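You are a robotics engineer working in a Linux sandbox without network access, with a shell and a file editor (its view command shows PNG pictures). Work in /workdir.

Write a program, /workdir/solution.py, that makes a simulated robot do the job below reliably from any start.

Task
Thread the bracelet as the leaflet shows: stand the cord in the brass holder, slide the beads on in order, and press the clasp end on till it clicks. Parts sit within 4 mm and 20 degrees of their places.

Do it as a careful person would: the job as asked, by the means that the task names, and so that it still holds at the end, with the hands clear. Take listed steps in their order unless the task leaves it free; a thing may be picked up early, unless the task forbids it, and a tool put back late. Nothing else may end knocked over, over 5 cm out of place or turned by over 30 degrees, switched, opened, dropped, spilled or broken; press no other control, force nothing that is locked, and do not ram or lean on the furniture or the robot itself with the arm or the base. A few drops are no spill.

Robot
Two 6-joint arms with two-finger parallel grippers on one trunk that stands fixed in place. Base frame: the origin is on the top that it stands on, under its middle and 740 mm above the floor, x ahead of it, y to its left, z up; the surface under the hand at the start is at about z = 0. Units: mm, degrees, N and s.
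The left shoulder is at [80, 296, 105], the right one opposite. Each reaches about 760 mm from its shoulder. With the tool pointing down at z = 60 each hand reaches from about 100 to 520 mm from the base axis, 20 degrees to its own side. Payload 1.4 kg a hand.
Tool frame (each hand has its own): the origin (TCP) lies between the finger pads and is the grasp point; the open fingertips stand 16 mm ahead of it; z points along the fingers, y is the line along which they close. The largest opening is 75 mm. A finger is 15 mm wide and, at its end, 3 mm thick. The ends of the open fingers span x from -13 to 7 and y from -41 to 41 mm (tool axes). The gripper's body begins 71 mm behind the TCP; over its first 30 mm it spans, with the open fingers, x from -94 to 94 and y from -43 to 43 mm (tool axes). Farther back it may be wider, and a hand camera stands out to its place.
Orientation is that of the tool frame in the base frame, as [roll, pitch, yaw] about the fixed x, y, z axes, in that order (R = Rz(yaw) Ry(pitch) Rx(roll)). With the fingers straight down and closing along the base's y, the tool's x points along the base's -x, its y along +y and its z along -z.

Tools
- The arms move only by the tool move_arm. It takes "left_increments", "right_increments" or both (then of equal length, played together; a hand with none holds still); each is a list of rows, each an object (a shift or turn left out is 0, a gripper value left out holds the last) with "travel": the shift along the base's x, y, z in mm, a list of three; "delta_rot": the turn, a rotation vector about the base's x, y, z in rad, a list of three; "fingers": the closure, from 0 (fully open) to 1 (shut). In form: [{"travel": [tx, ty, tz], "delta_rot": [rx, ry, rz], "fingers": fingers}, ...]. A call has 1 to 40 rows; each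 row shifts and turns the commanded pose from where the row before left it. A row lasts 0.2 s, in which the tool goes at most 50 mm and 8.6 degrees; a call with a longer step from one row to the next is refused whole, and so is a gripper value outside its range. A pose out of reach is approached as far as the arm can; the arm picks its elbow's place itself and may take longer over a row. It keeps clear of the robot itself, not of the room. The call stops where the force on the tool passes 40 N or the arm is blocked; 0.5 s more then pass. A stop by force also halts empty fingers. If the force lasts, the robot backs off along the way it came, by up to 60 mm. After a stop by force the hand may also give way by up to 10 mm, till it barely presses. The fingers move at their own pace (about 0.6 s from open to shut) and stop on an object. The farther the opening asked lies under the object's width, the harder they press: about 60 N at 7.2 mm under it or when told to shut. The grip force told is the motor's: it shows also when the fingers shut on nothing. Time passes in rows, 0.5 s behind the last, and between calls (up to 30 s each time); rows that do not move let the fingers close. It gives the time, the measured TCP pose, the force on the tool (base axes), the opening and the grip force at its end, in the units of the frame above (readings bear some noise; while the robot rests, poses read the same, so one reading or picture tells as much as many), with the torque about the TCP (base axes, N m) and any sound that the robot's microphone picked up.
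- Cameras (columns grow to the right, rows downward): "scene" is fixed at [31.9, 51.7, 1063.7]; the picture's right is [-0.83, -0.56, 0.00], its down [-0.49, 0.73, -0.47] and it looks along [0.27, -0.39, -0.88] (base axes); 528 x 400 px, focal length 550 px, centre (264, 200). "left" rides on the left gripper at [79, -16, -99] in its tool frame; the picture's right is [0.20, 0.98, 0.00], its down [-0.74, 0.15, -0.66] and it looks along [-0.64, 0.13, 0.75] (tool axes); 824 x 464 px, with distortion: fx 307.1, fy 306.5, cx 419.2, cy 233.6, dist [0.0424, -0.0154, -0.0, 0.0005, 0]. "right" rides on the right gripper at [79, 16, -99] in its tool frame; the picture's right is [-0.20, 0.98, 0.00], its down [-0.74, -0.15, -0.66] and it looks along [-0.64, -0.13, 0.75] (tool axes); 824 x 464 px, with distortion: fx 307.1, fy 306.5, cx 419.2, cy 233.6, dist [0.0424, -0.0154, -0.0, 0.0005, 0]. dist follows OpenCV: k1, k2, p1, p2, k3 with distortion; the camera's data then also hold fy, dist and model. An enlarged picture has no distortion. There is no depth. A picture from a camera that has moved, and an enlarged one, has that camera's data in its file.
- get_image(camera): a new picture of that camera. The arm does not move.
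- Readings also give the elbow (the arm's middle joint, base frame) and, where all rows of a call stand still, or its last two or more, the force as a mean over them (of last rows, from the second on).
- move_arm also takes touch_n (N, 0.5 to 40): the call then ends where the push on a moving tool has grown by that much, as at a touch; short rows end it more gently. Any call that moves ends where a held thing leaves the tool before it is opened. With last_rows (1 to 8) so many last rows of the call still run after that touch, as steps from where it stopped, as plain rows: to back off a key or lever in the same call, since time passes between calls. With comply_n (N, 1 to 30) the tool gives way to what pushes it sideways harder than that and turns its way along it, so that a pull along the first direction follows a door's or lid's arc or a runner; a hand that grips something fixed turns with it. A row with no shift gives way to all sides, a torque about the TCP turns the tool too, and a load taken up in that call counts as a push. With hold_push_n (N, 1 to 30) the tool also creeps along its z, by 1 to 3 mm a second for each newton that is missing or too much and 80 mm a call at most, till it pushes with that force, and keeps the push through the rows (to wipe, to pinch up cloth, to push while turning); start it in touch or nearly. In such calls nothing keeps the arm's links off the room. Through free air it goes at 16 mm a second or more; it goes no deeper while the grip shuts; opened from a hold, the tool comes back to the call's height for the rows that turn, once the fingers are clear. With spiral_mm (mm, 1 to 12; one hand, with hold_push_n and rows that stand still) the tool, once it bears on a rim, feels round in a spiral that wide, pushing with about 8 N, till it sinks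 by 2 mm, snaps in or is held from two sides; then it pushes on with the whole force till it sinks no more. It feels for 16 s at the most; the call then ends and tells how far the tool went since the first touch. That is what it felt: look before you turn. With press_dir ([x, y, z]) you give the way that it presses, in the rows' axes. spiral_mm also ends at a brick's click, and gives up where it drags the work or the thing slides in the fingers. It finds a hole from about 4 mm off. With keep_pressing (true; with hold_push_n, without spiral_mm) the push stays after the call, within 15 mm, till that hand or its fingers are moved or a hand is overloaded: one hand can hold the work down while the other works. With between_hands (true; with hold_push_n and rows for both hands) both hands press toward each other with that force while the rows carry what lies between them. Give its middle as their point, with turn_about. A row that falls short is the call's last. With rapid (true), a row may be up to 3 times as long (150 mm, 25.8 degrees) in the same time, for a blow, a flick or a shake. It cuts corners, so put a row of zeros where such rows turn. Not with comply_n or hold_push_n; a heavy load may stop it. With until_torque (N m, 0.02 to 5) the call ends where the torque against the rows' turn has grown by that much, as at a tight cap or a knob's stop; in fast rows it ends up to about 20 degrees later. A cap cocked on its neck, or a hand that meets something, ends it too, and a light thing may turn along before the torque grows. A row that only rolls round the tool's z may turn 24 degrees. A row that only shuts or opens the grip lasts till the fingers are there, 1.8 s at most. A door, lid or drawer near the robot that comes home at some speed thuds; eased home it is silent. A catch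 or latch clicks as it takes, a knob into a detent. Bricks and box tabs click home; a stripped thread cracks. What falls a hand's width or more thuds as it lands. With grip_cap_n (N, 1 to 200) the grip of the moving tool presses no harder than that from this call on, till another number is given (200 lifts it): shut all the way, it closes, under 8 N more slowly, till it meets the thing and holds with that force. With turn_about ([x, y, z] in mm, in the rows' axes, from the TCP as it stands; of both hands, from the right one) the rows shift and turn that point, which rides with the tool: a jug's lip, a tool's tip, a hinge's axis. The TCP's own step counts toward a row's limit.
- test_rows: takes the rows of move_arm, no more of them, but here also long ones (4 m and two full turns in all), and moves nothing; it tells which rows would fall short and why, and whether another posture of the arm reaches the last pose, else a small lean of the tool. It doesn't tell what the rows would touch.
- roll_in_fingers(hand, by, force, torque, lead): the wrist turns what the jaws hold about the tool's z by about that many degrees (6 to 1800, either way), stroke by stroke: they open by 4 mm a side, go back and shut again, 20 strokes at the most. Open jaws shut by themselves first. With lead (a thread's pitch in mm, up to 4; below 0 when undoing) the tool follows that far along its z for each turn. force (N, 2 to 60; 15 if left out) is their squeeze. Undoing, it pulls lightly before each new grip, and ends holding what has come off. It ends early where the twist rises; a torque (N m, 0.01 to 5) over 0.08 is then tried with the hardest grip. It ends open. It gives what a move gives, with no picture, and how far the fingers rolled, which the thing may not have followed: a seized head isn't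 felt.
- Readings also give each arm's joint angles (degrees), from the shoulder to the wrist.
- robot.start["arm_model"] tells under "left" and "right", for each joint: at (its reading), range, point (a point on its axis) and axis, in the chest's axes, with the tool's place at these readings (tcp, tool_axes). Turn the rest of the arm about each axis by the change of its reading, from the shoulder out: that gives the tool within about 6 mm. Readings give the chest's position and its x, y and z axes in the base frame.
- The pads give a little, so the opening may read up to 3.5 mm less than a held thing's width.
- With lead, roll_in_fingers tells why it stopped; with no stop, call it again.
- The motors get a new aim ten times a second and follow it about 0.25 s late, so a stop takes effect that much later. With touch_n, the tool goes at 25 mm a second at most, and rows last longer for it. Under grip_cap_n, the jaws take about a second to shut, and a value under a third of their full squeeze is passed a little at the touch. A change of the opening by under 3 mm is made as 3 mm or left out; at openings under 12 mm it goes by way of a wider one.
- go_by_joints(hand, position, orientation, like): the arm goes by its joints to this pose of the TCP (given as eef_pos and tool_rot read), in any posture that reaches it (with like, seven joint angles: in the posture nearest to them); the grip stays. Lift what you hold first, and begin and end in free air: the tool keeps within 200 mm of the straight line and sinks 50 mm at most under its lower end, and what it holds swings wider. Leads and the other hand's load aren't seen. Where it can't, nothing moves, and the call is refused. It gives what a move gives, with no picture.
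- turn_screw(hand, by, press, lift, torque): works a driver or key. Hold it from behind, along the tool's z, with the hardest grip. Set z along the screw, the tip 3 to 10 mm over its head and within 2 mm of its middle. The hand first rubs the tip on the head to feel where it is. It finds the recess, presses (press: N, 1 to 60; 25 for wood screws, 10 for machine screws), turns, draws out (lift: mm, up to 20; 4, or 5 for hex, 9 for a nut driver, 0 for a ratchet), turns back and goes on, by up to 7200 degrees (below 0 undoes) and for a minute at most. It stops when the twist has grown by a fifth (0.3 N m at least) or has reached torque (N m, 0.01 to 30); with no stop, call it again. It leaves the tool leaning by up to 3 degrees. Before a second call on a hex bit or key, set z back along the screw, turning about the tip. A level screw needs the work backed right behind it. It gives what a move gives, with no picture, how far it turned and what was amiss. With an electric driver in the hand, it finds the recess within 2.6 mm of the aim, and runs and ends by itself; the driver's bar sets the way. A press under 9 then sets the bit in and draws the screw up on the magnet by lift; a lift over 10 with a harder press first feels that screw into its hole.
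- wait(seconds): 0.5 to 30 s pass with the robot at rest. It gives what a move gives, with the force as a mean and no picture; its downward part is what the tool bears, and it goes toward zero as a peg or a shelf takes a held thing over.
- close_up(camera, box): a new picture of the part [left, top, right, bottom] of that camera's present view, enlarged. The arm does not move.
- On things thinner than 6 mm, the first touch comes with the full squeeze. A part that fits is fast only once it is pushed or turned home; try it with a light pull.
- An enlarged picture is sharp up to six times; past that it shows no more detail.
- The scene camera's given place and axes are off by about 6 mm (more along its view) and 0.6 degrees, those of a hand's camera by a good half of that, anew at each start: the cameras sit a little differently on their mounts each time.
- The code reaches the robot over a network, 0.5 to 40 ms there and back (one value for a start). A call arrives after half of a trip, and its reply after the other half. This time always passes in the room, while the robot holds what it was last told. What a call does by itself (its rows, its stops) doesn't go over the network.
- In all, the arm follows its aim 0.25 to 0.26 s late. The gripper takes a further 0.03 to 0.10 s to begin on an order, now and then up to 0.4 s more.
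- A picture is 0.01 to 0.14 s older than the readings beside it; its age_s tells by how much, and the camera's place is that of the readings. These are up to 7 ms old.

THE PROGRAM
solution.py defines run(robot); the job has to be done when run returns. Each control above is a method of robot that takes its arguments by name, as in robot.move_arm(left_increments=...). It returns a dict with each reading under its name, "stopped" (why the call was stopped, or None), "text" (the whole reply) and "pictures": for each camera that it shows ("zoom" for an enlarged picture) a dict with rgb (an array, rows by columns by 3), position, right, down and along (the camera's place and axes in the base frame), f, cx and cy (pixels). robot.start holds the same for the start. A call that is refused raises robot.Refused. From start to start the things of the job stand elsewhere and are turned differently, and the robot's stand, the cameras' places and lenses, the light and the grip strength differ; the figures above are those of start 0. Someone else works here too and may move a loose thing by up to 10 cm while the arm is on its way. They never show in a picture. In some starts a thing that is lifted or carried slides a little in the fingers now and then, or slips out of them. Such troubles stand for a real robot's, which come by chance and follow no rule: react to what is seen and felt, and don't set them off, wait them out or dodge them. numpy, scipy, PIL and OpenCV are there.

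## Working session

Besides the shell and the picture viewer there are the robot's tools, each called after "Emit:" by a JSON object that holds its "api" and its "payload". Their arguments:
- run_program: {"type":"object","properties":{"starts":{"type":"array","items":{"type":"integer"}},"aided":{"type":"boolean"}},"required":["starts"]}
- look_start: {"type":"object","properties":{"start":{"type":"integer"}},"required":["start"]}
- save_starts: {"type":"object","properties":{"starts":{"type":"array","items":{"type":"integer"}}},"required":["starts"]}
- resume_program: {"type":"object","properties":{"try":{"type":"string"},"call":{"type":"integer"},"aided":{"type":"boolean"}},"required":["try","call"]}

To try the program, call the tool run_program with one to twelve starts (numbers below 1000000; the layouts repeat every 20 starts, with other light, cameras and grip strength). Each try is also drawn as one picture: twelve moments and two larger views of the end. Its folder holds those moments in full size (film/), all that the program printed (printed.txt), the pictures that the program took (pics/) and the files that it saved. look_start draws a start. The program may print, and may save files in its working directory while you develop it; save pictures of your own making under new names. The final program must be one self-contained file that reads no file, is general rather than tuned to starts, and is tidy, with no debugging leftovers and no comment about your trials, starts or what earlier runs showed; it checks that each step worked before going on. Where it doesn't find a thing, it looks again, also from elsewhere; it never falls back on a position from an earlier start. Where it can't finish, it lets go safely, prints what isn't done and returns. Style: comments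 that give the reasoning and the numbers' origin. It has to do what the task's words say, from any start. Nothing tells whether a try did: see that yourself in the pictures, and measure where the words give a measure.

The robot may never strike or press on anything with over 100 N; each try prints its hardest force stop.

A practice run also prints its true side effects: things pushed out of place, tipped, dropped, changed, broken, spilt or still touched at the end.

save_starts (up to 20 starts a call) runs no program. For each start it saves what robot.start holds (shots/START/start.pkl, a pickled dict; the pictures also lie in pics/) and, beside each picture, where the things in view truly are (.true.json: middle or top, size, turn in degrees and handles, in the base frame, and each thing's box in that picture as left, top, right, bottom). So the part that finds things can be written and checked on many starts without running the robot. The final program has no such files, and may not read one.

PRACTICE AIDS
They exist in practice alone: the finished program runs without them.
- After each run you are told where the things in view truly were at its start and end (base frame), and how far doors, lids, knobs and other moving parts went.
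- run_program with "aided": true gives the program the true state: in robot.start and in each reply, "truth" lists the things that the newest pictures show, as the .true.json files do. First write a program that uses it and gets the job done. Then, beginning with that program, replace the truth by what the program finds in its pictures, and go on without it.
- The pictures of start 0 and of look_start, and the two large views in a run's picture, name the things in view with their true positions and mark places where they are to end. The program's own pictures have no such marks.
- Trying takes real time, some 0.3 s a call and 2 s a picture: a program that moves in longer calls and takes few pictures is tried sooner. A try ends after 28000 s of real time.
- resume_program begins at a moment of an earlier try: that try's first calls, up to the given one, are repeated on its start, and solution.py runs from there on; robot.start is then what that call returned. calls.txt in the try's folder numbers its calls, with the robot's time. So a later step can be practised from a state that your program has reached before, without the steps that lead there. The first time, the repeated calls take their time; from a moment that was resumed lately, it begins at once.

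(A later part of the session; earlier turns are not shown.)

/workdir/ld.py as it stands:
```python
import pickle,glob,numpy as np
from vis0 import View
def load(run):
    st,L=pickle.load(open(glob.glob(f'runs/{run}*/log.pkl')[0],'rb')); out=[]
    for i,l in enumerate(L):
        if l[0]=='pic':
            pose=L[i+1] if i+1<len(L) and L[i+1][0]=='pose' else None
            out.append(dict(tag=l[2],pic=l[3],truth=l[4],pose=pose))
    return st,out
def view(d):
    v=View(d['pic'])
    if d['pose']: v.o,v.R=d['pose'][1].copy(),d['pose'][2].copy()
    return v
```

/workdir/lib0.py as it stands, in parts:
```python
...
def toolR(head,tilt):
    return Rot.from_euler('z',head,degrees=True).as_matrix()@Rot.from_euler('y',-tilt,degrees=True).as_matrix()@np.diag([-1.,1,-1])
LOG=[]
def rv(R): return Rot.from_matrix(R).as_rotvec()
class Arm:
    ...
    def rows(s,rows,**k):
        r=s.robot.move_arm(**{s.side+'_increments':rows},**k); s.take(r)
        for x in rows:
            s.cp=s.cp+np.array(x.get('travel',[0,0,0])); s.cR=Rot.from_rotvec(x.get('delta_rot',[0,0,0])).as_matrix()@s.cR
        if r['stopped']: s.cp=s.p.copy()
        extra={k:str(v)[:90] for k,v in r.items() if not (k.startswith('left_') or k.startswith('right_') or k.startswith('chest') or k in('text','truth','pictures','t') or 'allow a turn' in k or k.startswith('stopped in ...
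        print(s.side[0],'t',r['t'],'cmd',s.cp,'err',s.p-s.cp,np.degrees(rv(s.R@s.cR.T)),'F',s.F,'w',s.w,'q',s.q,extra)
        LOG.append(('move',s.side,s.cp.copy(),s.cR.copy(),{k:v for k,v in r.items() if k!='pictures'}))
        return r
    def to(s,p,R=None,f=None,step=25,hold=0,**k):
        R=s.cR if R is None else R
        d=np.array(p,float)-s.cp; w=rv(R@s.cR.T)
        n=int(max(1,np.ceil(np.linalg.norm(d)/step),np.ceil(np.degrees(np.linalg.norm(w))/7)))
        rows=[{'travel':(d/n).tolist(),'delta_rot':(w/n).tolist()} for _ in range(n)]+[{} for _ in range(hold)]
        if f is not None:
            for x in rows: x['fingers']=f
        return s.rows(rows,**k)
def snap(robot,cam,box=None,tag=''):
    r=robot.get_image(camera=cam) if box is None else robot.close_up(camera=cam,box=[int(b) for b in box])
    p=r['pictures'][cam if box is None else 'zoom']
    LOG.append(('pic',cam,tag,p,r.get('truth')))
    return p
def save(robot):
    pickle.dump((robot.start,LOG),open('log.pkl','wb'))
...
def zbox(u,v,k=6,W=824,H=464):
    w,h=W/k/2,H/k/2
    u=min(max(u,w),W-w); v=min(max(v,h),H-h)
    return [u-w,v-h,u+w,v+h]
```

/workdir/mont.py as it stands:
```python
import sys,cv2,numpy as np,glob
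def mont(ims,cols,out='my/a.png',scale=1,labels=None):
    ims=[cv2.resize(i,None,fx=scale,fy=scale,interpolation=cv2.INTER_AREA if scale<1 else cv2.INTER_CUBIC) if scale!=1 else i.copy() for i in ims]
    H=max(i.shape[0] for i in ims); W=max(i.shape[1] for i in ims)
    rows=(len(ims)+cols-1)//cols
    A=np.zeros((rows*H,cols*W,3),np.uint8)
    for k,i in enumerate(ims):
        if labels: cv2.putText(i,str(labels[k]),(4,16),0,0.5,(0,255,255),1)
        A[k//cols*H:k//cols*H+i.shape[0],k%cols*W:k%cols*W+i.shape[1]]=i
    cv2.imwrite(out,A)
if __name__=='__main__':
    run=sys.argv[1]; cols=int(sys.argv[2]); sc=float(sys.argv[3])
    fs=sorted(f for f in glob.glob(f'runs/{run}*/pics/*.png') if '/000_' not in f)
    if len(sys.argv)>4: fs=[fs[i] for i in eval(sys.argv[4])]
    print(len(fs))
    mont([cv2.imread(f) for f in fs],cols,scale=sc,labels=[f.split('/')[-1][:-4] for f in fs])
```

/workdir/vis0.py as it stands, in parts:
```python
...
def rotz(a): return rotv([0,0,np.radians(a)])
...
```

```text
r t 4.1 cmd [ 240. -300.  170.] err [-1.5 -0.9 -0.2] [0.1  0.   0.31] F [ 1.3 -1.1  1.4] w 75.0 q [ -0.3 -14.3 106.1  83.3  89.8  -0.6] {}
r t 6.0 cmd [ 207.45 -196.76  170.  ] err [-1.95 -0.24 -0.7 ] [-0.03  0.22  0.11] F [-0.5 -0.8 -0.9] w 75.0 q [ 35.2 -14.3 106.3  83.2  89.9   0. ] {}
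r t 8.2 cmd [ 121.56 -130.86  170.  ] err [ 0.24 -2.54 -0.5 ] [-0.34  0.23 -0.09] F [-0.2 -0.5 -1.1] w 75.0 q [ 69.6 -14.2 106.2  83.4  89.9  -0.3] {}
r t 10.9 cmd [ 260. -300.  170.] err [-0.6 -0.5  2.1] [ 0.09 -0.2  -0.35] F [ 0.   1.  -1.2] w 75.0 q [ -0.2 -31.1 117.9  65.1  90.    0.1] {}
TEST silver ribbed spacer [270.0, -9.0, 9.0] -96.0 every row is in reach
TEST teal ceramic bead [218.0, -345.0, 11.0] -69.0 every row is in reach
TEST gold barrel bead [225.0, 2.0, 10.0] -125.0 every row is in reach
TEST red ceramic bead [257.0, -321.0, 11.0] -40.0 every row is in reach
TEST crystal barrel [203.0, -83.0, 14.0] -92.0 every row is in reach
TEST red ceramic bead [172.0, -270.0, 11.0] -61.0 right hand would fall short: row 1, 2 (row 1: the arm would meet the robot's body; short by 63.0 mm and 14.0 degrees; no clear posture reaches the last pose from here; it does with the tool turned by [23.0, 13.0, 14.0] degrees about the base axes)
TEST gold barrel bead [248.0, -95.0, 10.0] -104.0 every row is in reach
TEST teal ceramic bead [234.0, -283.0, 11.0] -77.0 right hand would fall short: row 1, 2 (row 1: the arm would meet the robot's body; short by 24.0 mm and 3.0 degrees; no clear posture reaches the last pose from here; it does with the tool turned by [-23.0, 16.0, -10.0] degrees about the base axes)
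TEST silver ribbed spacer [214.0, -40.0, 9.0] -88.0 every row is in reach
TEST silver clasp end [211.0, -246.0, 12.0] -58.0 right hand would fall short: row 1, 2 (row 1: the arm would meet the robot's body; short by 40.0 mm and 12.0 degrees; no clear posture reaches the last pose from here; it does with the tool turned by [5.0, 28.0, 10.0] degrees about the base axes)

start 6: the program ran to its end; ended at 11 s after 22 calls; force stops 0; side effects: none; picture: runs/011_start6/film.png
truly, at the start (base frame, mm): silver ribbed spacer middle [157.0, 38.0, 9.0], turned -68.0 degrees; teal ceramic bead middle [260.0, -295.0, 11.0], turned -107.0 degrees; gold barrel bead middle [112.0, 28.0, 10.0], turned -97.0 degrees; red ceramic bead middle [306.0, -299.0, 11.0], turned -78.0 degrees; crystal barrel middle [132.0, -58.0, 14.0], turned -64.0 degrees; red ceramic bead middle [269.0, -207.0, 11.0], turned -99.0 degrees; gold barrel bead middle [176.0, -48.0, 10.0], turned -76.0 degrees; teal ceramic bead middle [310.0, -256.0, 11.0], turned -115.0 degrees; silver ribbed spacer middle [122.0, -15.0, 9.0], turned -60.0 degrees; brown bracelet cord middle [301.0, 87.0, 104.0], turned -80.0 degrees; silver clasp end middle [315.0, -212.0, 12.0], turned -96.0 degrees; oak spacer tube middle [325.0, 275.0, 60.0], turned -90.0 degrees; spring comb middle [267.0, 275.0, 60.0], turned -90.0 degrees; black ratchet disc middle [332.0, 202.0, 5.0], turned -90.0 degrees; ceramic bead tray middle [288.0, -253.0, 7.0], turned -96.0 degrees; oak parts rack middle [267.0, 275.0, 18.0], turned -90.0 degrees
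truly, at the end (base frame, mm): silver ribbed spacer middle [157.0, 38.0, 9.0], turned -68.0 degrees; teal ceramic bead middle [260.0, -295.0, 11.0], turned -107.0 degrees; gold barrel bead middle [112.0, 28.0, 10.0], turned -97.0 degrees; red ceramic bead middle [306.0, -299.0, 11.0], turned -78.0 degrees; crystal barrel middle [132.0, -58.0, 14.0], turned -64.0 degrees; red ceramic bead middle [269.0, -207.0, 11.0], turned -99.0 degrees; gold barrel bead middle [176.0, -48.0, 10.0], turned -76.0 degrees; teal ceramic bead middle [310.0, -256.0, 11.0], turned -115.0 degrees; silver ribbed spacer middle [122.0, -15.0, 9.0], turned -60.0 degrees; brown bracelet cord middle [301.0, 87.0, 104.0], turned -80.0 degrees; silver clasp end middle [315.0, -212.0, 12.0], turned -96.0 degrees; oak spacer tube middle [325.0, 275.0, 60.0], turned -90.0 degrees; spring comb middle [267.0, 275.0, 60.0], turned -90.0 degrees; black ratchet disc middle [332.0, 202.0, 5.0], turned -90.0 degrees; blue ceramic bead middle [265.0, -251.0, 11.0], turned -103.0 degrees; oak parts rack middle [267.0, 275.0, 18.0], turned -90.0 degrees
r t 2.1 cmd [ 249.2 -352.6  168.3] err [0. 0. 0.] [ 9.09 -7.26 17.77] F [ 0.3  2.6 -0.6] w 75.0 q [-24.4 -12.2 105.4  80.6  77.9  -6.1] {'stopped': 'stopped in row 8 (right hand): the arm was blocked; the commanded pose is now the measured', 'the right forearm leant on something, up to 19 N': '', 'stops so far': '1'}
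r t 4.0 cmd [ 240. -300.  170.] err [-0.7 -7.6 -0.6] [ 9.96 -0.89 15.  ] F [ 0.8 -0.1  0. ] w 75.0 q [ -8.  -13.3 105.7  84.6  78.3 -22.4] {'stops so far': '1'}
r t 6.1 cmd [ 207.45 -196.76  170.  ] err [-3.85 -8.34 -1.6 ] [ 8.61  5.35 15.19] F [-0.5 -0.1 -1. ] w 75.0 q [ 27.5 -14.5 106.9  85.   78.2 -22.1] {'stops so far': '1'}
r t 8.1 cmd [ 121.56 -130.86  170.  ] err [-3.96 -8.84 -1.5 ] [ 4.06  9.31 15.4 ] F [ 0.6 -0.4 -0.9] w 75.0 q [ 64.  -15.2 107.4  84.8  78.3 -20.8] {'stops so far': '1'}
r t 10.8 cmd [ 260. -300.  170.] err [-4.5 -8.   1.5] [ 2.73 -0.9  18.89] F [-1.   1.8 -0.8] w 75.0 q [-10.5 -30.4 117.5  67.7  74.1 -25.1] {'stops so far': '1'}
TEST silver ribbed spacer [157.0, 38.0, 9.0] -68.0 every row is in reach
TEST teal ceramic bead [260.0, -295.0, 11.0] -107.0 right hand would fall short: row 1, 2 (row 1: the arm would meet the robot's body; short by 8.0 mm and 2.0 degrees; no clear posture reaches the last pose from here; it does with the tool turned by [-13.0, 0.0, -7.0] degrees about the base axes)
TEST gold barrel bead [112.0, 28.0, 10.0] -97.0 right hand would fall short: row 1, 2 (row 1: the arm would meet the robot's body; short by 47.0 mm and 1.0 degrees; no clear posture reaches the last pose from here; it does with the tool turned by [-26.0, -4.0, -15.0] degrees about the base axes)
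TEST red ceramic bead [306.0, -299.0, 11.0] -78.0 every row is in reach
TEST crystal barrel [132.0, -58.0, 14.0] -64.0 every row is in reach
TEST red ceramic bead [269.0, -207.0, 11.0] -99.0 every row is in reach
TEST gold barrel bead [176.0, -48.0, 10.0] -76.0 every row is in reach
TEST teal ceramic bead [310.0, -256.0, 11.0] -115.0 every row is in reach
TEST silver ribbed spacer [122.0, -15.0, 9.0] -60.0 every row is in reach
TEST silver clasp end [315.0, -212.0, 12.0] -96.0 every row is in reach
TEST ceramic bead tray [288.0, -253.0, 7.0] -96.0 every row is in reach

start 7: the program ran to its end; ended at 11 s after 21 calls; force stops 0; side effects: none; picture: runs/011_start7/film.png
truly, at the start (base frame, mm): silver ribbed spacer middle [289.0, -12.0, 9.0], turned -71.0 degrees; teal ceramic bead middle [236.0, -360.0, 11.0], turned -136.0 degrees; gold barrel bead middle [244.0, -21.0, 10.0], turned -100.0 degrees; red ceramic bead middle [274.0, -387.0, 11.0], turned -107.0 degrees; crystal barrel middle [260.0, -107.0, 14.0], turned -67.0 degrees; red ceramic bead middle [287.0, -288.0, 11.0], turned -128.0 degrees; gold barrel bead middle [305.0, -99.0, 10.0], turned -79.0 degrees; teal ceramic bead middle [299.0, -351.0, 11.0], turned -144.0 degrees; brown bracelet cord middle [406.0, -61.0, 104.0], turned -91.0 degrees; silver clasp end middle [325.0, -315.0, 12.0], turned -125.0 degrees; oak spacer tube middle [425.0, 175.0, 60.0], turned -90.0 degrees; spring comb middle [367.0, 175.0, 60.0], turned -90.0 degrees; plain loom side middle [432.0, 380.0, 6.0], turned -90.0 degrees; bolted loom side middle [317.0, 380.0, 61.0], turned -90.0 degrees; warp roller middle [309.0, 175.0, 72.0], turned -90.0 degrees; oak parts rack middle [367.0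, 175.0, 18.0], turned -90.0 degrees
truly, at the end (base frame, mm): silver ribbed spacer middle [289.0, -12.0, 9.0], turned -71.0 degrees; teal ceramic bead middle [236.0, -360.0, 11.0], turned -136.0 degrees; gold barrel bead middle [244.0, -21.0, 10.0], turned -100.0 degrees; red ceramic bead middle [274.0, -387.0, 11.0], turned -107.0 degrees; crystal barrel middle [260.0, -107.0, 14.0], turned -67.0 degrees; red ceramic bead middle [287.0, -288.0, 11.0], turned -128.0 degrees; gold barrel bead middle [305.0, -99.0, 10.0], turned -79.0 degrees; teal ceramic bead middle [299.0, -351.0, 11.0], turned -144.0 degrees; silver ribbed spacer middle [252.0, -64.0, 9.0], turned -63.0 degrees; brown bracelet cord middle [406.0, -61.0, 104.0], turned -91.0 degrees; silver clasp end middle [325.0, -315.0, 12.0], turned -125.0 degrees; oak spacer tube middle [425.0, 175.0, 60.0], turned -90.0 degrees; spring comb middle [367.0, 175.0, 60.0], turned -90.0 degrees; plain loom side middle [432.0, 380.0, 6.0], turned -90.0 degrees; bolted loom side middle [317.0, 380.0, 61.0], turned -90.0 degrees; warp roller middle [309.0, 175.0, 72.0], turned -90.0 degrees
r t 2.1 cmd [ 207.45 -403.24  170.  ] err [ 0.85 -2.16 -0.9 ] [-0.36  0.01 -0.23] F [0.  1.3 0.1] w 75.0 q [-35.1 -13.9 105.9  82.7  90.3   0. ] {}
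r t 4.3 cmd [ 240. -300.  170.] err [-1.4 -0.6 -0.7] [ 0.3   0.2  -0.17] F [-0.5 -0.4 -0.9] w 75.0 q [ -0.4 -14.2 106.2  83.2  89.7  -0.2] {}
r t 6.3 cmd [ 207.45 -196.76  170.  ] err [-1.85 -1.74 -1.4 ] [0.27 0.31 0.03] F [ 0.3 -0.2 -0.2] w 75.0 q [ 34.6 -14.5 106.5  83.1  89.6  -0.4] {}
r t 8.2 cmd [ 121.56 -130.86  170.  ] err [-0.26 -2.04 -1.1 ] [-0.15  0.16  0.01] F [-0.7 -0.8 -1.5] w 75.0 q [ 69.8 -14.3 106.4  83.1  89.9  -0.2] {}
r t 11.0 cmd [ 260. -300.  170.] err [-0.1 -1.3  1.5] [-0.44 -0.1   0.26] F [0.6 0.3 0.1] w 75.0 q [ -0.1 -31.  118.   64.9  90.2  -0.5] {}
TEST silver ribbed spacer [289.0, -12.0, 9.0] -71.0 every row is in reach
TEST teal ceramic bead [236.0, -360.0, 11.0] -136.0 every row is in reach
TEST gold barrel bead [244.0, -21.0, 10.0] -100.0 every row is in reach
TEST red ceramic bead [274.0, -387.0, 11.0] -107.0 every row is in reach
TEST crystal barrel [260.0, -107.0, 14.0] -67.0 every row is in reach
TEST red ceramic bead [287.0, -288.0, 11.0] -128.0 every row is in reach
TEST gold barrel bead [305.0, -99.0, 10.0] -79.0 every row is in reach
TEST teal ceramic bead [299.0, -351.0, 11.0] -144.0 every row is in reach
TEST silver clasp end [325.0, -315.0, 12.0] -125.0 every row is in reach
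TEST silver ribbed spacer [252.0, -64.0, 9.0] -63.0 every row is in reach

start 8: the program ran to its end; ended at 11 s after 22 calls; force stops 0; side effects: none; picture: runs/011_start8/film.png
truly, at the start (base frame, mm): teal ceramic bead middle [237.0, -391.0, 11.0], turned -123.0 degrees; gold barrel bead middle [273.0, 27.0, 10.0], turned -112.0 degrees; red ceramic bead middle [280.0, -408.0, 11.0], turned -94.0 degrees; crystal barrel middle [269.0, -61.0, 14.0], turned -79.0 degrees; red ceramic bead middle [270.0, -310.0, 11.0], turned -115.0 degrees; gold barrel bead middle [315.0, -63.0, 10.0], turned -91.0 degrees; teal ceramic bead middle [297.0, -368.0, 11.0], turned -131.0 degrees; brown bracelet cord middle [472.0, -121.0, 104.0], turned -76.0 degrees; silver clasp end middle [313.0, -327.0, 12.0], turned -112.0 degrees; plain loom side middle [432.0, 380.0, 6.0], turned -90.0 degrees; oak spacer tube middle [425.0, 175.0, 60.0], turned -90.0 degrees; spring comb middle [367.0, 175.0, 60.0], turned -90.0 degrees; bolted loom side middle [317.0, 380.0, 61.0], turned -90.0 degrees; warp roller middle [309.0, 175.0, 72.0], turned -90.0 degrees; oak parts rack middle [367.0, 175.0, 18.0], turned -90.0 degrees; ceramic bead tray middle [275.0, -359.0, 7.0], turned -112.0 degrees
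truly, at the end (base frame, mm): teal ceramic bead middle [237.0, -391.0, 11.0], turned -123.0 degrees; gold barrel bead middle [273.0, 27.0, 10.0], turned -112.0 degrees; red ceramic bead middle [280.0, -408.0, 11.0], turned -94.0 degrees; crystal barrel middle [269.0, -61.0, 14.0], turned -79.0 degrees; red ceramic bead middle [270.0, -310.0, 11.0], turned -115.0 degrees; gold barrel bead middle [315.0, -63.0, 10.0], turned -91.0 degrees; teal ceramic bead middle [297.0, -368.0, 11.0], turned -131.0 degrees; silver ribbed spacer middle [271.0, -17.0, 9.0], turned -75.0 degrees; brown bracelet cord middle [472.0, -121.0, 104.0], turned -76.0 degrees; silver clasp end middle [313.0, -327.0, 12.0], turned -112.0 degrees; plain loom side middle [432.0, 380.0, 6.0], turned -90.0 degrees; oak spacer tube middle [425.0, 175.0, 60.0], turned -90.0 degrees; spring comb middle [367.0, 175.0, 60.0], turned -90.0 degrees; bolted loom side middle [317.0, 380.0, 61.0], turned -90.0 degrees; warp roller middle [309.0, 175.0, 72.0], turned -90.0 degrees; oak parts rack middle [367.0, 175.0, 18.0], turned -90.0 degrees
r t 2.2 cmd [ 207.45 -403.24  170.  ] err [ 0.85 -1.16  0.4 ] [-0.38  0.15 -0.24] F [2.  0.7 1.2] w 75.0 q [-34.9 -13.8 105.6  83.1  90.4   0.3] {}
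r t 4.2 cmd [ 240. -300.  170.] err [-0.9 -2.  -0.4] [ 0.1   0.2  -0.09] F [-1.2  0.3  0.3] w 75.0 q [ -0.7 -14.  106.   83.2  89.8  -0.5] {}
r t 6.2 cmd [ 207.45 -196.76  170.  ] err [-0.05 -2.94 -0.7 ] [ 0.11  0.2  -0.18] F [ 0.  -0.6 -0.1] w 75.0 q [ 34.1 -14.3 106.3  83.1  89.8  -0.6] {}
r t 8.2 cmd [ 121.56 -130.86  170.  ] err [ 0.44 -2.04  0.2 ] [ 0.07  0.19 -0.28] F [-0.6 -0.2  1.1] w 75.0 q [ 69.5 -14.4 106.1  83.3  89.8  -0.2] {}
r t 11.0 cmd [ 260. -300.  170.] err [-0.3 -0.9  0.7] [-0.44 -0.2   0.16] F [ 1.4 -0.9  1.2] w 75.0 q [  0.1 -31.2 118.2  64.7  90.3  -0.3] {}
TEST teal ceramic bead [237.0, -391.0, 11.0] -123.0 right hand would fall short: row 2 (row 2: the arm would meet the robot's body; short by 47.0 mm and 0.0 degrees; no clear posture reaches the last pose from here; it does with the tool turned by [-11.0, 7.0, -7.0] degrees about the base axes)
TEST gold barrel bead [273.0, 27.0, 10.0] -112.0 every row is in reach
TEST red ceramic bead [280.0, -408.0, 11.0] -94.0 every row is in reach
TEST crystal barrel [269.0, -61.0, 14.0] -79.0 every row is in reach
TEST red ceramic bead [270.0, -310.0, 11.0] -115.0 every row is in reach
TEST gold barrel bead [315.0, -63.0, 10.0] -91.0 every row is in reach
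TEST teal ceramic bead [297.0, -368.0, 11.0] -131.0 every row is in reach
TEST silver clasp end [313.0, -327.0, 12.0] -112.0 every row is in reach
TEST ceramic bead tray [275.0, -359.0, 7.0] -112.0 every row is in reach
TEST silver ribbed spacer [319.0, 25.0, 9.0] -83.0 every row is in reach
TEST silver ribbed spacer [271.0, -17.0, 9.0] -75.0 every row is in reach

start 9: the program ran to its end; ended at 11 s after 22 calls; force stops 0; side effects: none; picture: runs/011_start9/film.png
truly, at the start (base frame, mm): silver ribbed spacer middle [217.0, 91.0, 9.0], turned -74.0 degrees; teal ceramic bead middle [192.0, -325.0, 11.0], turned -128.0 degrees; gold barrel bead middle [172.0, 85.0, 10.0], turned -103.0 degrees; red ceramic bead middle [233.0, -346.0, 11.0], turned -99.0 degrees; crystal barrel middle [183.0, -2.0, 14.0], turned -70.0 degrees; red ceramic bead middle [233.0, -247.0, 11.0], turned -120.0 degrees; gold barrel bead middle [228.0, 4.0, 10.0], turned -82.0 degrees; teal ceramic bead middle [253.0, -307.0, 11.0], turned -136.0 degrees; silver ribbed spacer middle [177.0, 42.0, 9.0], turned -66.0 degrees; brown bracelet cord middle [375.0, -128.0, 104.0], turned -66.0 degrees; silver clasp end middle [274.0, -268.0, 12.0], turned -117.0 degrees; oak spacer tube middle [325.0, 275.0, 60.0], turned -90.0 degrees; spring comb middle [267.0, 275.0, 60.0], turned -90.0 degrees; black ratchet disc middle [332.0, 202.0, 5.0], turned -90.0 degrees; oak parts rack middle [267.0, 275.0, 18.0], turned -90.0 degrees; red roller knob middle [267.0, 202.0, 10.0], turned -90.0 degrees
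truly, at the end (base frame, mm): silver ribbed spacer middle [217.0, 91.0, 9.0], turned -74.0 degrees; teal ceramic bead middle [192.0, -325.0, 11.0], turned -128.0 degrees; gold barrel bead middle [172.0, 85.0, 10.0], turned -103.0 degrees; red ceramic bead middle [233.0, -346.0, 11.0], turned -99.0 degrees; crystal barrel middle [183.0, -2.0, 14.0], turned -70.0 degrees; red ceramic bead middle [233.0, -247.0, 11.0], turned -120.0 degrees; gold barrel bead middle [228.0, 4.0, 10.0], turned -82.0 degrees; teal ceramic bead middle [253.0, -307.0, 11.0], turned -136.0 degrees; silver ribbed spacer middle [177.0, 42.0, 9.0], turned -66.0 degrees; brown bracelet cord middle [375.0, -128.0, 104.0], turned -66.0 degrees; silver clasp end middle [274.0, -268.0, 12.0], turned -117.0 degrees; oak spacer tube middle [325.0, 275.0, 60.0], turned -90.0 degrees; spring comb middle [267.0, 275.0, 60.0], turned -90.0 degrees; black ratchet disc middle [332.0, 202.0, 5.0], turned -90.0 degrees; oak parts rack middle [267.0, 275.0, 18.0], turned -90.0 degrees; blue ceramic bead middle [213.0, -286.0, 11.0], turned -124.0 degrees
r t 2.0 cmd [ 258.4 -349.3  166.8] err [0. 0. 0.] [10.79 -8.95 17.68] F [-0.2  0.9  0.1] w 74.9 q [-24.4 -11.3 105.4  79.2  75.6  -5.7] {'stopped': 'stopped in row 8 (right hand): the arm was blocked (hand on something outside); the comman', 'the right forearm leant on something, up to 16 N': '', 'stops so far': '1'}
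r t 4.1 cmd [ 240. -300.  170.] err [-2.6 -5.1 -1. ] [11.93 -0.55 15.18] F [ 0.7 -0.1  0.2] w 74.9 q [ -8.8 -12.8 105.7  85.3  76.4 -23.3] {'stops so far': '1'}
r t 6.0 cmd [ 207.45 -196.76  170.  ] err [-6.75 -5.34 -1.5 ] [10.28  6.64 15.71] F [-1.3 -0.1 -1.1] w 74.9 q [ 27.1 -14.2 106.9  85.5  76.2 -22.9] {'stops so far': '1'}
r t 8.2 cmd [ 121.56 -130.86  170.  ] err [-5.26 -7.14 -2.2 ] [ 4.46 11.17 15.78] F [-0.2 -0.5 -1.1] w 74.9 q [ 63.1 -14.3 107.2  85.2  76.4 -22. ] {'stops so far': '1'}
r t 10.9 cmd [ 260. -300.  170.] err [-4.5 -4.5 -1.4] [ 4.66 -0.83 19.24] F [0.8 1.4 0.4] w 74.9 q [-11.1 -30.  118.1  67.6  72.1 -25.4] {'stops so far': '1'}
TEST silver ribbed spacer [217.0, 91.0, 9.0] -74.0 every row is in reach
TEST teal ceramic bead [192.0, -325.0, 11.0] -128.0 right hand would fall short: row 1, 2 (row 1: the arm would meet the robot's body; short by 57.0 mm and 19.0 degrees; no clear posture reaches the last pose from here; it does with the tool turned by [-10.0, 27.0, -9.0] degrees about the base axes)
TEST gold barrel bead [172.0, 85.0, 10.0] -103.0 every row is in reach
TEST red ceramic bead [233.0, -346.0, 11.0] -99.0 right hand would fall short: row 2 (row 2: the arm would meet the robot's body; short by 52.0 mm and 0.0 degrees; no clear posture reaches the last pose from here; it does with the tool turned by [-3.0, 15.0, 1.0] degrees about the base axes)
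TEST crystal barrel [183.0, -2.0, 14.0] -70.0 every row is in reach
TEST red ceramic bead [233.0, -247.0, 11.0] -120.0 every row is in reach
TEST gold barrel bead [228.0, 4.0, 10.0] -82.0 every row is in reach
TEST teal ceramic bead [253.0, -307.0, 11.0] -136.0 every row is in reach
TEST silver ribbed spacer [177.0, 42.0, 9.0] -66.0 every row is in reach
TEST silver clasp end [274.0, -268.0, 12.0] -117.0 every row is in reach
TEST ceramic bead tray [233.0, -296.0, 7.0] -117.0 right hand would fall short: row 1, 2 (row 1: the arm would meet the robot's body; short by 35.0 mm and 10.0 degrees; no clear posture reaches the last pose from here; it does with the tool turned by [-13.0, 2.0, -7.0] degrees about the base axes)
```

```bash
cd /workdir
ls runs/011_start6/film; python3 - <<'E'
import cv2,glob
from mont import mont
from ld import *
ims=[]
for s in (6,9):
    st,P=load(f'011_start{s}')
    ims.append(cv2.imread(sorted(glob.glob(f'runs/011_start{s}/film/*'))[2]))
    ims+= [P[i]['pic']['rgb'][::-1,::-1,::-1] for i in (0,2)]
mont(ims,3,scale=.75)
E
```

```text
00_0s.png
01_0s.png
02_0s.png
03_6s.png
04_6s.png
05_6s.png
06_6s.png
07_6s.png
08_6s.png
09_11s.png
10_11s.png
11_11s.png
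```

View /workdir/my/a.png

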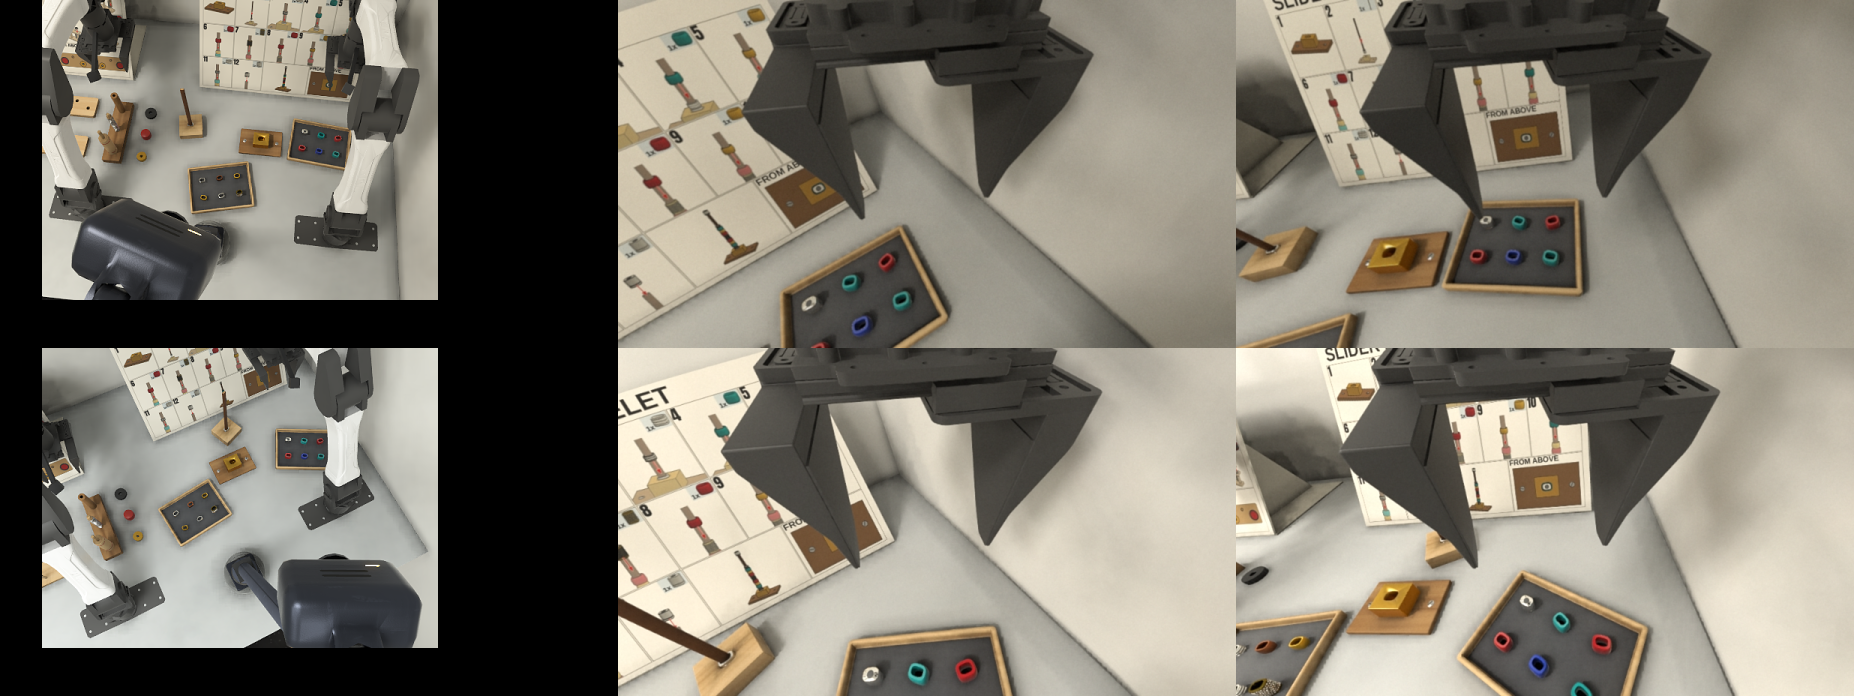

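```bash
cd /workdir && sed -i "s/^        print(s.side\[0\]/        if VERB: print(s.side[0]/; s/^LOG=\[\]/LOG=[]; VERB=True/" lib0.py && cat > exp.py <<'E'
def run(robot):
    global VERB; VERB=False
    R=Arm(robot,'right'); B=np.array([60,-300,0.]); T={}
    def note(r):
        for t in r or []: T[(t['name'],tuple(t['centre']))]=t
    note(robot.start['truth'])
    for az in (0,35,70):
        R.to(B+rotz(az)@[180,0,170],toolR(az,5),step=40,hold=2); snap(robot,'right',tag=('survey',az)); note(LOG[-1][4])
        if az in(0,35): snap(robot,'right',zbox(415,195,3.2),tag='tips')
    R.to(B+[200,0,170],toolR(0,28),step=40)
    for t in T.values():
        if any(k in t['name'] for k in('ceramic bead','gold barrel','ribbed','crystal','clasp')) and 'blue' not in t['name'] and 'tray' not in t['name']:
            Rg=toolR(t['yaw']+90,28); p=np.array(t['centre'])-[0,0,3]-Rg@[7,0,16]
            r=robot.test_rows(right_increments=[{'travel':(p+[0,0,60]-R.cp).tolist(),'delta_rot':rv(Rg@R.cR.T).tolist()},{'travel':[0,0,-60]}])
            if 'every' not in r['text']: print('TEST',t['name'],t['centre'],t['yaw'])
    print({k:v for k,v in r.items()})
    LOG.append(('all',list(T.values())))
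    save(robot)
E
cat lib0.py kin0.py vis0.py lib1.py exp.py > solution.py
```

```text
(no output)
```

Emit:
{"api": "run_program", "payload": {"starts": [10,11,12,13,14,15,16,17,18,19], "aided": true}}

```text
start 10: the program ran to its end; ended at 9 s after 19 calls; force stops 0; side effects: none; picture: runs/012_start10/film.png
truly, at the start (base frame, mm): silver ribbed spacer middle [213.0, -114.0, 9.0], turned -50.0 degrees; teal ceramic bead middle [261.0, -443.0, 11.0], turned -109.0 degrees; gold barrel bead middle [174.0, -138.0, 10.0], turned -79.0 degrees; red ceramic bead middle [307.0, -449.0, 11.0], turned -80.0 degrees; crystal barrel middle [219.0, -213.0, 14.0], turned -46.0 degrees; red ceramic bead middle [274.0, -356.0, 11.0], turned -101.0 degrees; gold barrel bead middle [259.0, -190.0, 10.0], turned -58.0 degrees; teal ceramic bead middle [313.0, -406.0, 11.0], turned -117.0 degrees; silver ribbed spacer middle [196.0, -176.0, 9.0], turned -42.0 degrees; brown bracelet cord middle [450.0, -113.0, 104.0], turned -72.0 degrees; silver clasp end middle [319.0, -362.0, 12.0], turned -98.0 degrees; oak spacer tube middle [425.0, 175.0, 60.0], turned -90.0 degrees; spring comb middle [367.0, 175.0, 60.0], turned -90.0 degrees; plain loom side middle [432.0, 380.0, 6.0], turned -90.0 degrees; bolted loom side middle [317.0, 380.0, 61.0], turned -90.0 degrees; warp roller middle [309.0, 175.0, 72.0], turned -90.0 degrees
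truly, at the end (base frame, mm): silver ribbed spacer middle [213.0, -114.0, 9.0], turned -50.0 degrees; teal ceramic bead middle [261.0, -443.0, 11.0], turned -109.0 degrees; gold barrel bead middle [174.0, -138.0, 10.0], turned -79.0 degrees; red ceramic bead middle [307.0, -449.0, 11.0], turned -80.0 degrees; crystal barrel middle [219.0, -213.0, 14.0], turned -46.0 degrees; red ceramic bead middle [274.0, -356.0, 11.0], turned -101.0 degrees; gold barrel bead middle [259.0, -190.0, 10.0], turned -58.0 degrees; teal ceramic bead middle [313.0, -406.0, 11.0], turned -117.0 degrees; silver ribbed spacer middle [196.0, -176.0, 9.0], turned -42.0 degrees; brown bracelet cord middle [450.0, -113.0, 104.0], turned -72.0 degrees; silver clasp end middle [319.0, -362.0, 12.0], turned -98.0 degrees; oak spacer tube middle [425.0, 175.0, 60.0], turned -90.0 degrees; spring comb middle [367.0, 175.0, 60.0], turned -90.0 degrees; plain loom side middle [432.0, 380.0, 6.0], turned -90.0 degrees; bolted loom side middle [317.0, 380.0, 61.0], turned -90.0 degrees; warp roller middle [309.0, 175.0, 72.0], turned -90.0 degrees
EST crystal barrel [219.0, -213.0, 14.0] -46.0
TEST silver ribbed spacer [196.0, -176.0, 9.0] -42.0
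{'stopped': None, 'text': 'every row is in reach', 'every row is in reach': '', 'truth': [{'name': 'silver ribbed spacer', 'centre': [213.0, -114.0, 9.0], 'size': [15.0, 11.0, 9.0], 'yaw': -50.0, 'tilt': 0, 'foot_top_z': [4.0, 13.0]}, {'name': 'teal ceramic bead', 'centre': [261.0, -443.0, 11.0], 'size': [18.0, 14.0, 13.0], 'yaw': -109.0, 'tilt': 0, 'foot_top_z': [4.0, 17.0]}, {'name': 'gold barrel bead', 'centre': [174.0, -138.0, 10.0], 'size': [16.0, 12.0, 11.0], 'yaw': -79.0, 'tilt': 0, 'foot_top_z': [4.0, 15.0]}, {'name': 'red ceramic bead', 'centre': [307.0, -449.0, 11.0], 'size': [18.0, 14.0, 13.0], 'yaw': -80.0, 'tilt': 0, 'foot_top_z': [4.0, 17.0]}, {'name': 'crystal barrel', 'centre': [219.0, -213.0, 14.0], 'size': [15.0, 11.0, 20.0], 'yaw': -46.0, 'tilt': 0, 'foot_top_z': [4.0, 24.0]}, {'name': 'red ceramic bead', 'centre': [274.0, -356.0, 11.0], 'size': [18.0, 14.0, 13.0], 'yaw': -101.0, 'tilt': 0, 'foot_top_z': [4.0, 17.0]}, {'name': 'gold barrel bead', 'centre': [259.0, -190.0, 10.0], 'size': [16.0, 12.0, 11.0], 'yaw': -58.0, 'tilt': 0, 'foot_top_z': [4.0, 15.0]}, {'name': 'teal ceramic bead', 'centre': [313.0, -406.0, 11.0], 'size': [18.0, 14.0, 13.0], 'yaw': -117.0, 'tilt': 0, 'foot_top_z': [4.0, 17.0]}, {'name': 'silver ribbed spacer', 'centre': [196.0, -176.0, 9.0], 'size': [15.0, 11.0, 9.0], 'yaw': -42.0, 'tilt': 0, 'foot_top_z': [4.0, 13.0]}, {'name': 'brown bracelet cord', 'centre': [450.0, -113.0, 104.0], 'size': [15.0, 11.0, 195.0], 'yaw': -72.0, 'tilt': 0, 'foot_top_z': [6.0, 201.0]}, {'name': 'silver clasp end', 'centre': [319.0, -362.0, 12.0], 'size': [15.0, 11.0, 16.0], 'yaw': -98.0, 'tilt': 0, 'foot_top_z': [4.0, 20.0]}, {'name': 'oak spacer tube', 'centre': [425.0, 175.0, 60.0], 'size': [18.0, 18.0, 80.0], 'yaw': -90.0, 'tilt': 0, 'foot_top_z':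 [20.0, 100.0]}, {'name': 'spring comb', 'centre': [367.0, 175.0, 60.0], 'size': [14.0, 14.0, 101.0], 'yaw': -90.0, 'tilt': 0, 'foot_top_z': [9.0, 110.0]}, {'name': 'plain loom side', 'centre': [432.0, 380.0, 6.0], 'size': [260.0, 56.0, 12.0], 'yaw': -90.0, 'tilt': 0, 'foot_top_z': [0.0, 12.0]}, {'name': 'bolted loom side', 'centre': [317.0, 380.0, 61.0], 'size': [260.0, 56.0, 122.0], 'yaw': -90.0, 'tilt': 0, 'foot_top_z': [0.0, 122.0]}, {'name': 'warp roller', 'centre': [309.0, 175.0, 72.0], 'size': [24.0, 24.0, 125.0], 'yaw': -90.0, 'tilt': 0, 'foot_top_z': [9.0, 134.0]}], 'pictures': {}}

start 11: the program ran to its end; ended at 9 s after 19 calls; force stops 0; side effects: none; picture: runs/012_start11/film.png
truly, at the start (base frame, mm): silver ribbed spacer middle [282.0, -18.0, 9.0], turned -66.0 degrees; teal ceramic bead middle [218.0, -314.0, 11.0], turned -102.0 degrees; gold barrel bead middle [237.0, -31.0, 10.0], turned -95.0 degrees; red ceramic bead middle [264.0, -314.0, 11.0], turned -73.0 degrees; crystal barrel middle [261.0, -116.0, 14.0], turned -62.0 degrees; red ceramic bead middle [219.0, -226.0, 11.0], turned -94.0 degrees; gold barrel bead middle [305.0, -103.0, 10.0], turned -74.0 degrees; teal ceramic bead middle [265.0, -270.0, 11.0], turned -110.0 degrees; silver ribbed spacer middle [249.0, -73.0, 9.0], turned -58.0 degrees; brown bracelet cord middle [415.0, -100.0, 104.0], turned -113.0 degrees; silver clasp end middle [265.0, -226.0, 12.0], turned -91.0 degrees; spring comb middle [367.0, 175.0, 60.0], turned -90.0 degrees; oak spacer tube middle [425.0, 175.0, 60.0], turned -90.0 degrees; plain loom side middle [432.0, 380.0, 6.0], turned -90.0 degrees; bolted loom side middle [317.0, 380.0, 61.0], turned -90.0 degrees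; warp roller middle [309.0, 175.0, 72.0], turned -90.0 degrees
truly, at the end (base frame, mm): silver ribbed spacer middle [282.0, -18.0, 9.0], turned -66.0 degrees; teal ceramic bead middle [218.0, -314.0, 11.0], turned -102.0 degrees; gold barrel bead middle [237.0, -31.0, 10.0], turned -95.0 degrees; red ceramic bead middle [264.0, -314.0, 11.0], turned -73.0 degrees; crystal barrel middle [261.0, -116.0, 14.0], turned -62.0 degrees; red ceramic bead middle [219.0, -226.0, 11.0], turned -94.0 degrees; gold barrel bead middle [305.0, -103.0, 10.0], turned -74.0 degrees; teal ceramic bead middle [265.0, -270.0, 11.0], turned -110.0 degrees; silver ribbed spacer middle [249.0, -73.0, 9.0], turned -58.0 degrees; brown bracelet cord middle [415.0, -100.0, 104.0], turned -113.0 degrees; silver clasp end middle [265.0, -226.0, 12.0], turned -91.0 degrees; spring comb middle [367.0, 175.0, 60.0], turned -90.0 degrees; oak spacer tube middle [425.0, 175.0, 60.0], turned -90.0 degrees; plain loom side middle [432.0, 380.0, 6.0], turned -90.0 degrees; bolted loom side middle [317.0, 380.0, 61.0], turned -90.0 degrees; warp roller middle [309.0, 175.0, 72.0], turned -90.0 degrees
TEST teal ceramic bead [218.0, -314.0, 11.0] -102.0
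TEST red ceramic bead [264.0, -314.0, 11.0] -73.0
{'stopped': None, 'text': 'every row is in reach', 'every row is in reach': '', 'truth': [{'name': 'silver ribbed spacer', 'centre': [282.0, -18.0, 9.0], 'size': [15.0, 11.0, 9.0], 'yaw': -66.0, 'tilt': 0, 'foot_top_z': [4.0, 13.0]}, {'name': 'teal ceramic bead', 'centre': [218.0, -314.0, 11.0], 'size': [18.0, 14.0, 13.0], 'yaw': -102.0, 'tilt': 0, 'foot_top_z': [4.0, 17.0]}, {'name': 'gold barrel bead', 'centre': [237.0, -31.0, 10.0], 'size': [16.0, 12.0, 11.0], 'yaw': -95.0, 'tilt': 0, 'foot_top_z': [4.0, 15.0]}, {'name': 'red ceramic bead', 'centre': [264.0, -314.0, 11.0], 'size': [18.0, 14.0, 13.0], 'yaw': -73.0, 'tilt': 0, 'foot_top_z': [4.0, 17.0]}, {'name': 'crystal barrel', 'centre': [261.0, -116.0, 14.0], 'size': [15.0, 11.0, 20.0], 'yaw': -62.0, 'tilt': 0, 'foot_top_z': [4.0, 24.0]}, {'name': 'red ceramic bead', 'centre': [219.0, -226.0, 11.0], 'size': [18.0, 14.0, 13.0], 'yaw': -94.0, 'tilt': 0, 'foot_top_z': [4.0, 17.0]}, {'name': 'gold barrel bead', 'centre': [305.0, -103.0, 10.0], 'size': [16.0, 12.0, 11.0], 'yaw': -74.0, 'tilt': 0, 'foot_top_z': [4.0, 15.0]}, {'name': 'teal ceramic bead', 'centre': [265.0, -270.0, 11.0], 'size': [18.0, 14.0, 13.0], 'yaw': -110.0, 'tilt': 0, 'foot_top_z': [4.0, 17.0]}, {'name': 'silver ribbed spacer', 'centre': [249.0, -73.0, 9.0], 'size': [15.0, 11.0, 9.0], 'yaw': -58.0, 'tilt': 0, 'foot_top_z': [4.0, 13.0]}, {'name': 'brown bracelet cord', 'centre': [415.0, -100.0, 104.0], 'size': [15.0, 11.0, 195.0], 'yaw': -113.0, 'tilt': 0, 'foot_top_z': [6.0, 201.0]}, {'name': 'silver clasp end', 'centre': [265.0, -226.0, 12.0], 'size': [15.0, 11.0, 16.0], 'yaw': -91.0, 'tilt': 0, 'foot_top_z': [4.0, 20.0]}, {'name': 'spring comb', 'centre': [367.0, 175.0, 60.0], 'size': [14.0, 14.0, 101.0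], 'yaw': -90.0, 'tilt': 0, 'foot_top_z': [9.0, 110.0]}, {'name': 'oak spacer tube', 'centre': [425.0, 175.0, 60.0], 'size': [18.0, 18.0, 80.0], 'yaw': -90.0, 'tilt': 0, 'foot_top_z': [20.0, 100.0]}, {'name': 'plain loom side', 'centre': [432.0, 380.0, 6.0], 'size': [260.0, 56.0, 12.0], 'yaw': -90.0, 'tilt': 0, 'foot_top_z': [0.0, 12.0]}, {'name': 'bolted loom side', 'centre': [317.0, 380.0, 61.0], 'size': [260.0, 56.0, 122.0], 'yaw': -90.0, 'tilt': 0, 'foot_top_z': [0.0, 122.0]}, {'name': 'warp roller', 'centre': [309.0, 175.0, 72.0], 'size': [24.0, 24.0, 125.0], 'yaw': -90.0, 'tilt': 0, 'foot_top_z': [9.0, 134.0]}], 'pictures': {}}

start 12: the program ran to its end; ended at 9 s after 19 calls; force stops 0; side effects: none; picture: runs/012_start12/film.png
truly, at the start (base frame, mm): silver ribbed spacer middle [229.0, 75.0, 9.0], turned -50.0 degrees; teal ceramic bead middle [251.0, -250.0, 11.0], turned -98.0 degrees; gold barrel bead middle [189.0, 51.0, 10.0], turned -79.0 degrees; red ceramic bead middle [297.0, -248.0, 11.0], turned -69.0 degrees; crystal barrel middle [235.0, -24.0, 14.0], turned -46.0 degrees; red ceramic bead middle [246.0, -163.0, 11.0], turned -90.0 degrees; gold barrel bead middle [274.0, -1.0, 10.0], turned -58.0 degrees; teal ceramic bead middle [294.0, -204.0, 11.0], turned -106.0 degrees; silver ribbed spacer middle [212.0, 13.0, 9.0], turned -42.0 degrees; brown bracelet cord middle [388.0, 75.0, 104.0], turned -90.0 degrees; silver clasp end middle [292.0, -160.0, 12.0], turned -87.0 degrees; oak spacer tube middle [425.0, 275.0, 60.0], turned -90.0 degrees; spring comb middle [367.0, 275.0, 60.0], turned -90.0 degrees; warp roller middle [309.0, 275.0, 72.0], turned -90.0 degrees; oak parts rack middle [367.0, 275.0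, 18.0], turned -90.0 degrees; red roller knob middle [367.0, 202.0, 10.0], turned -90.0 degrees
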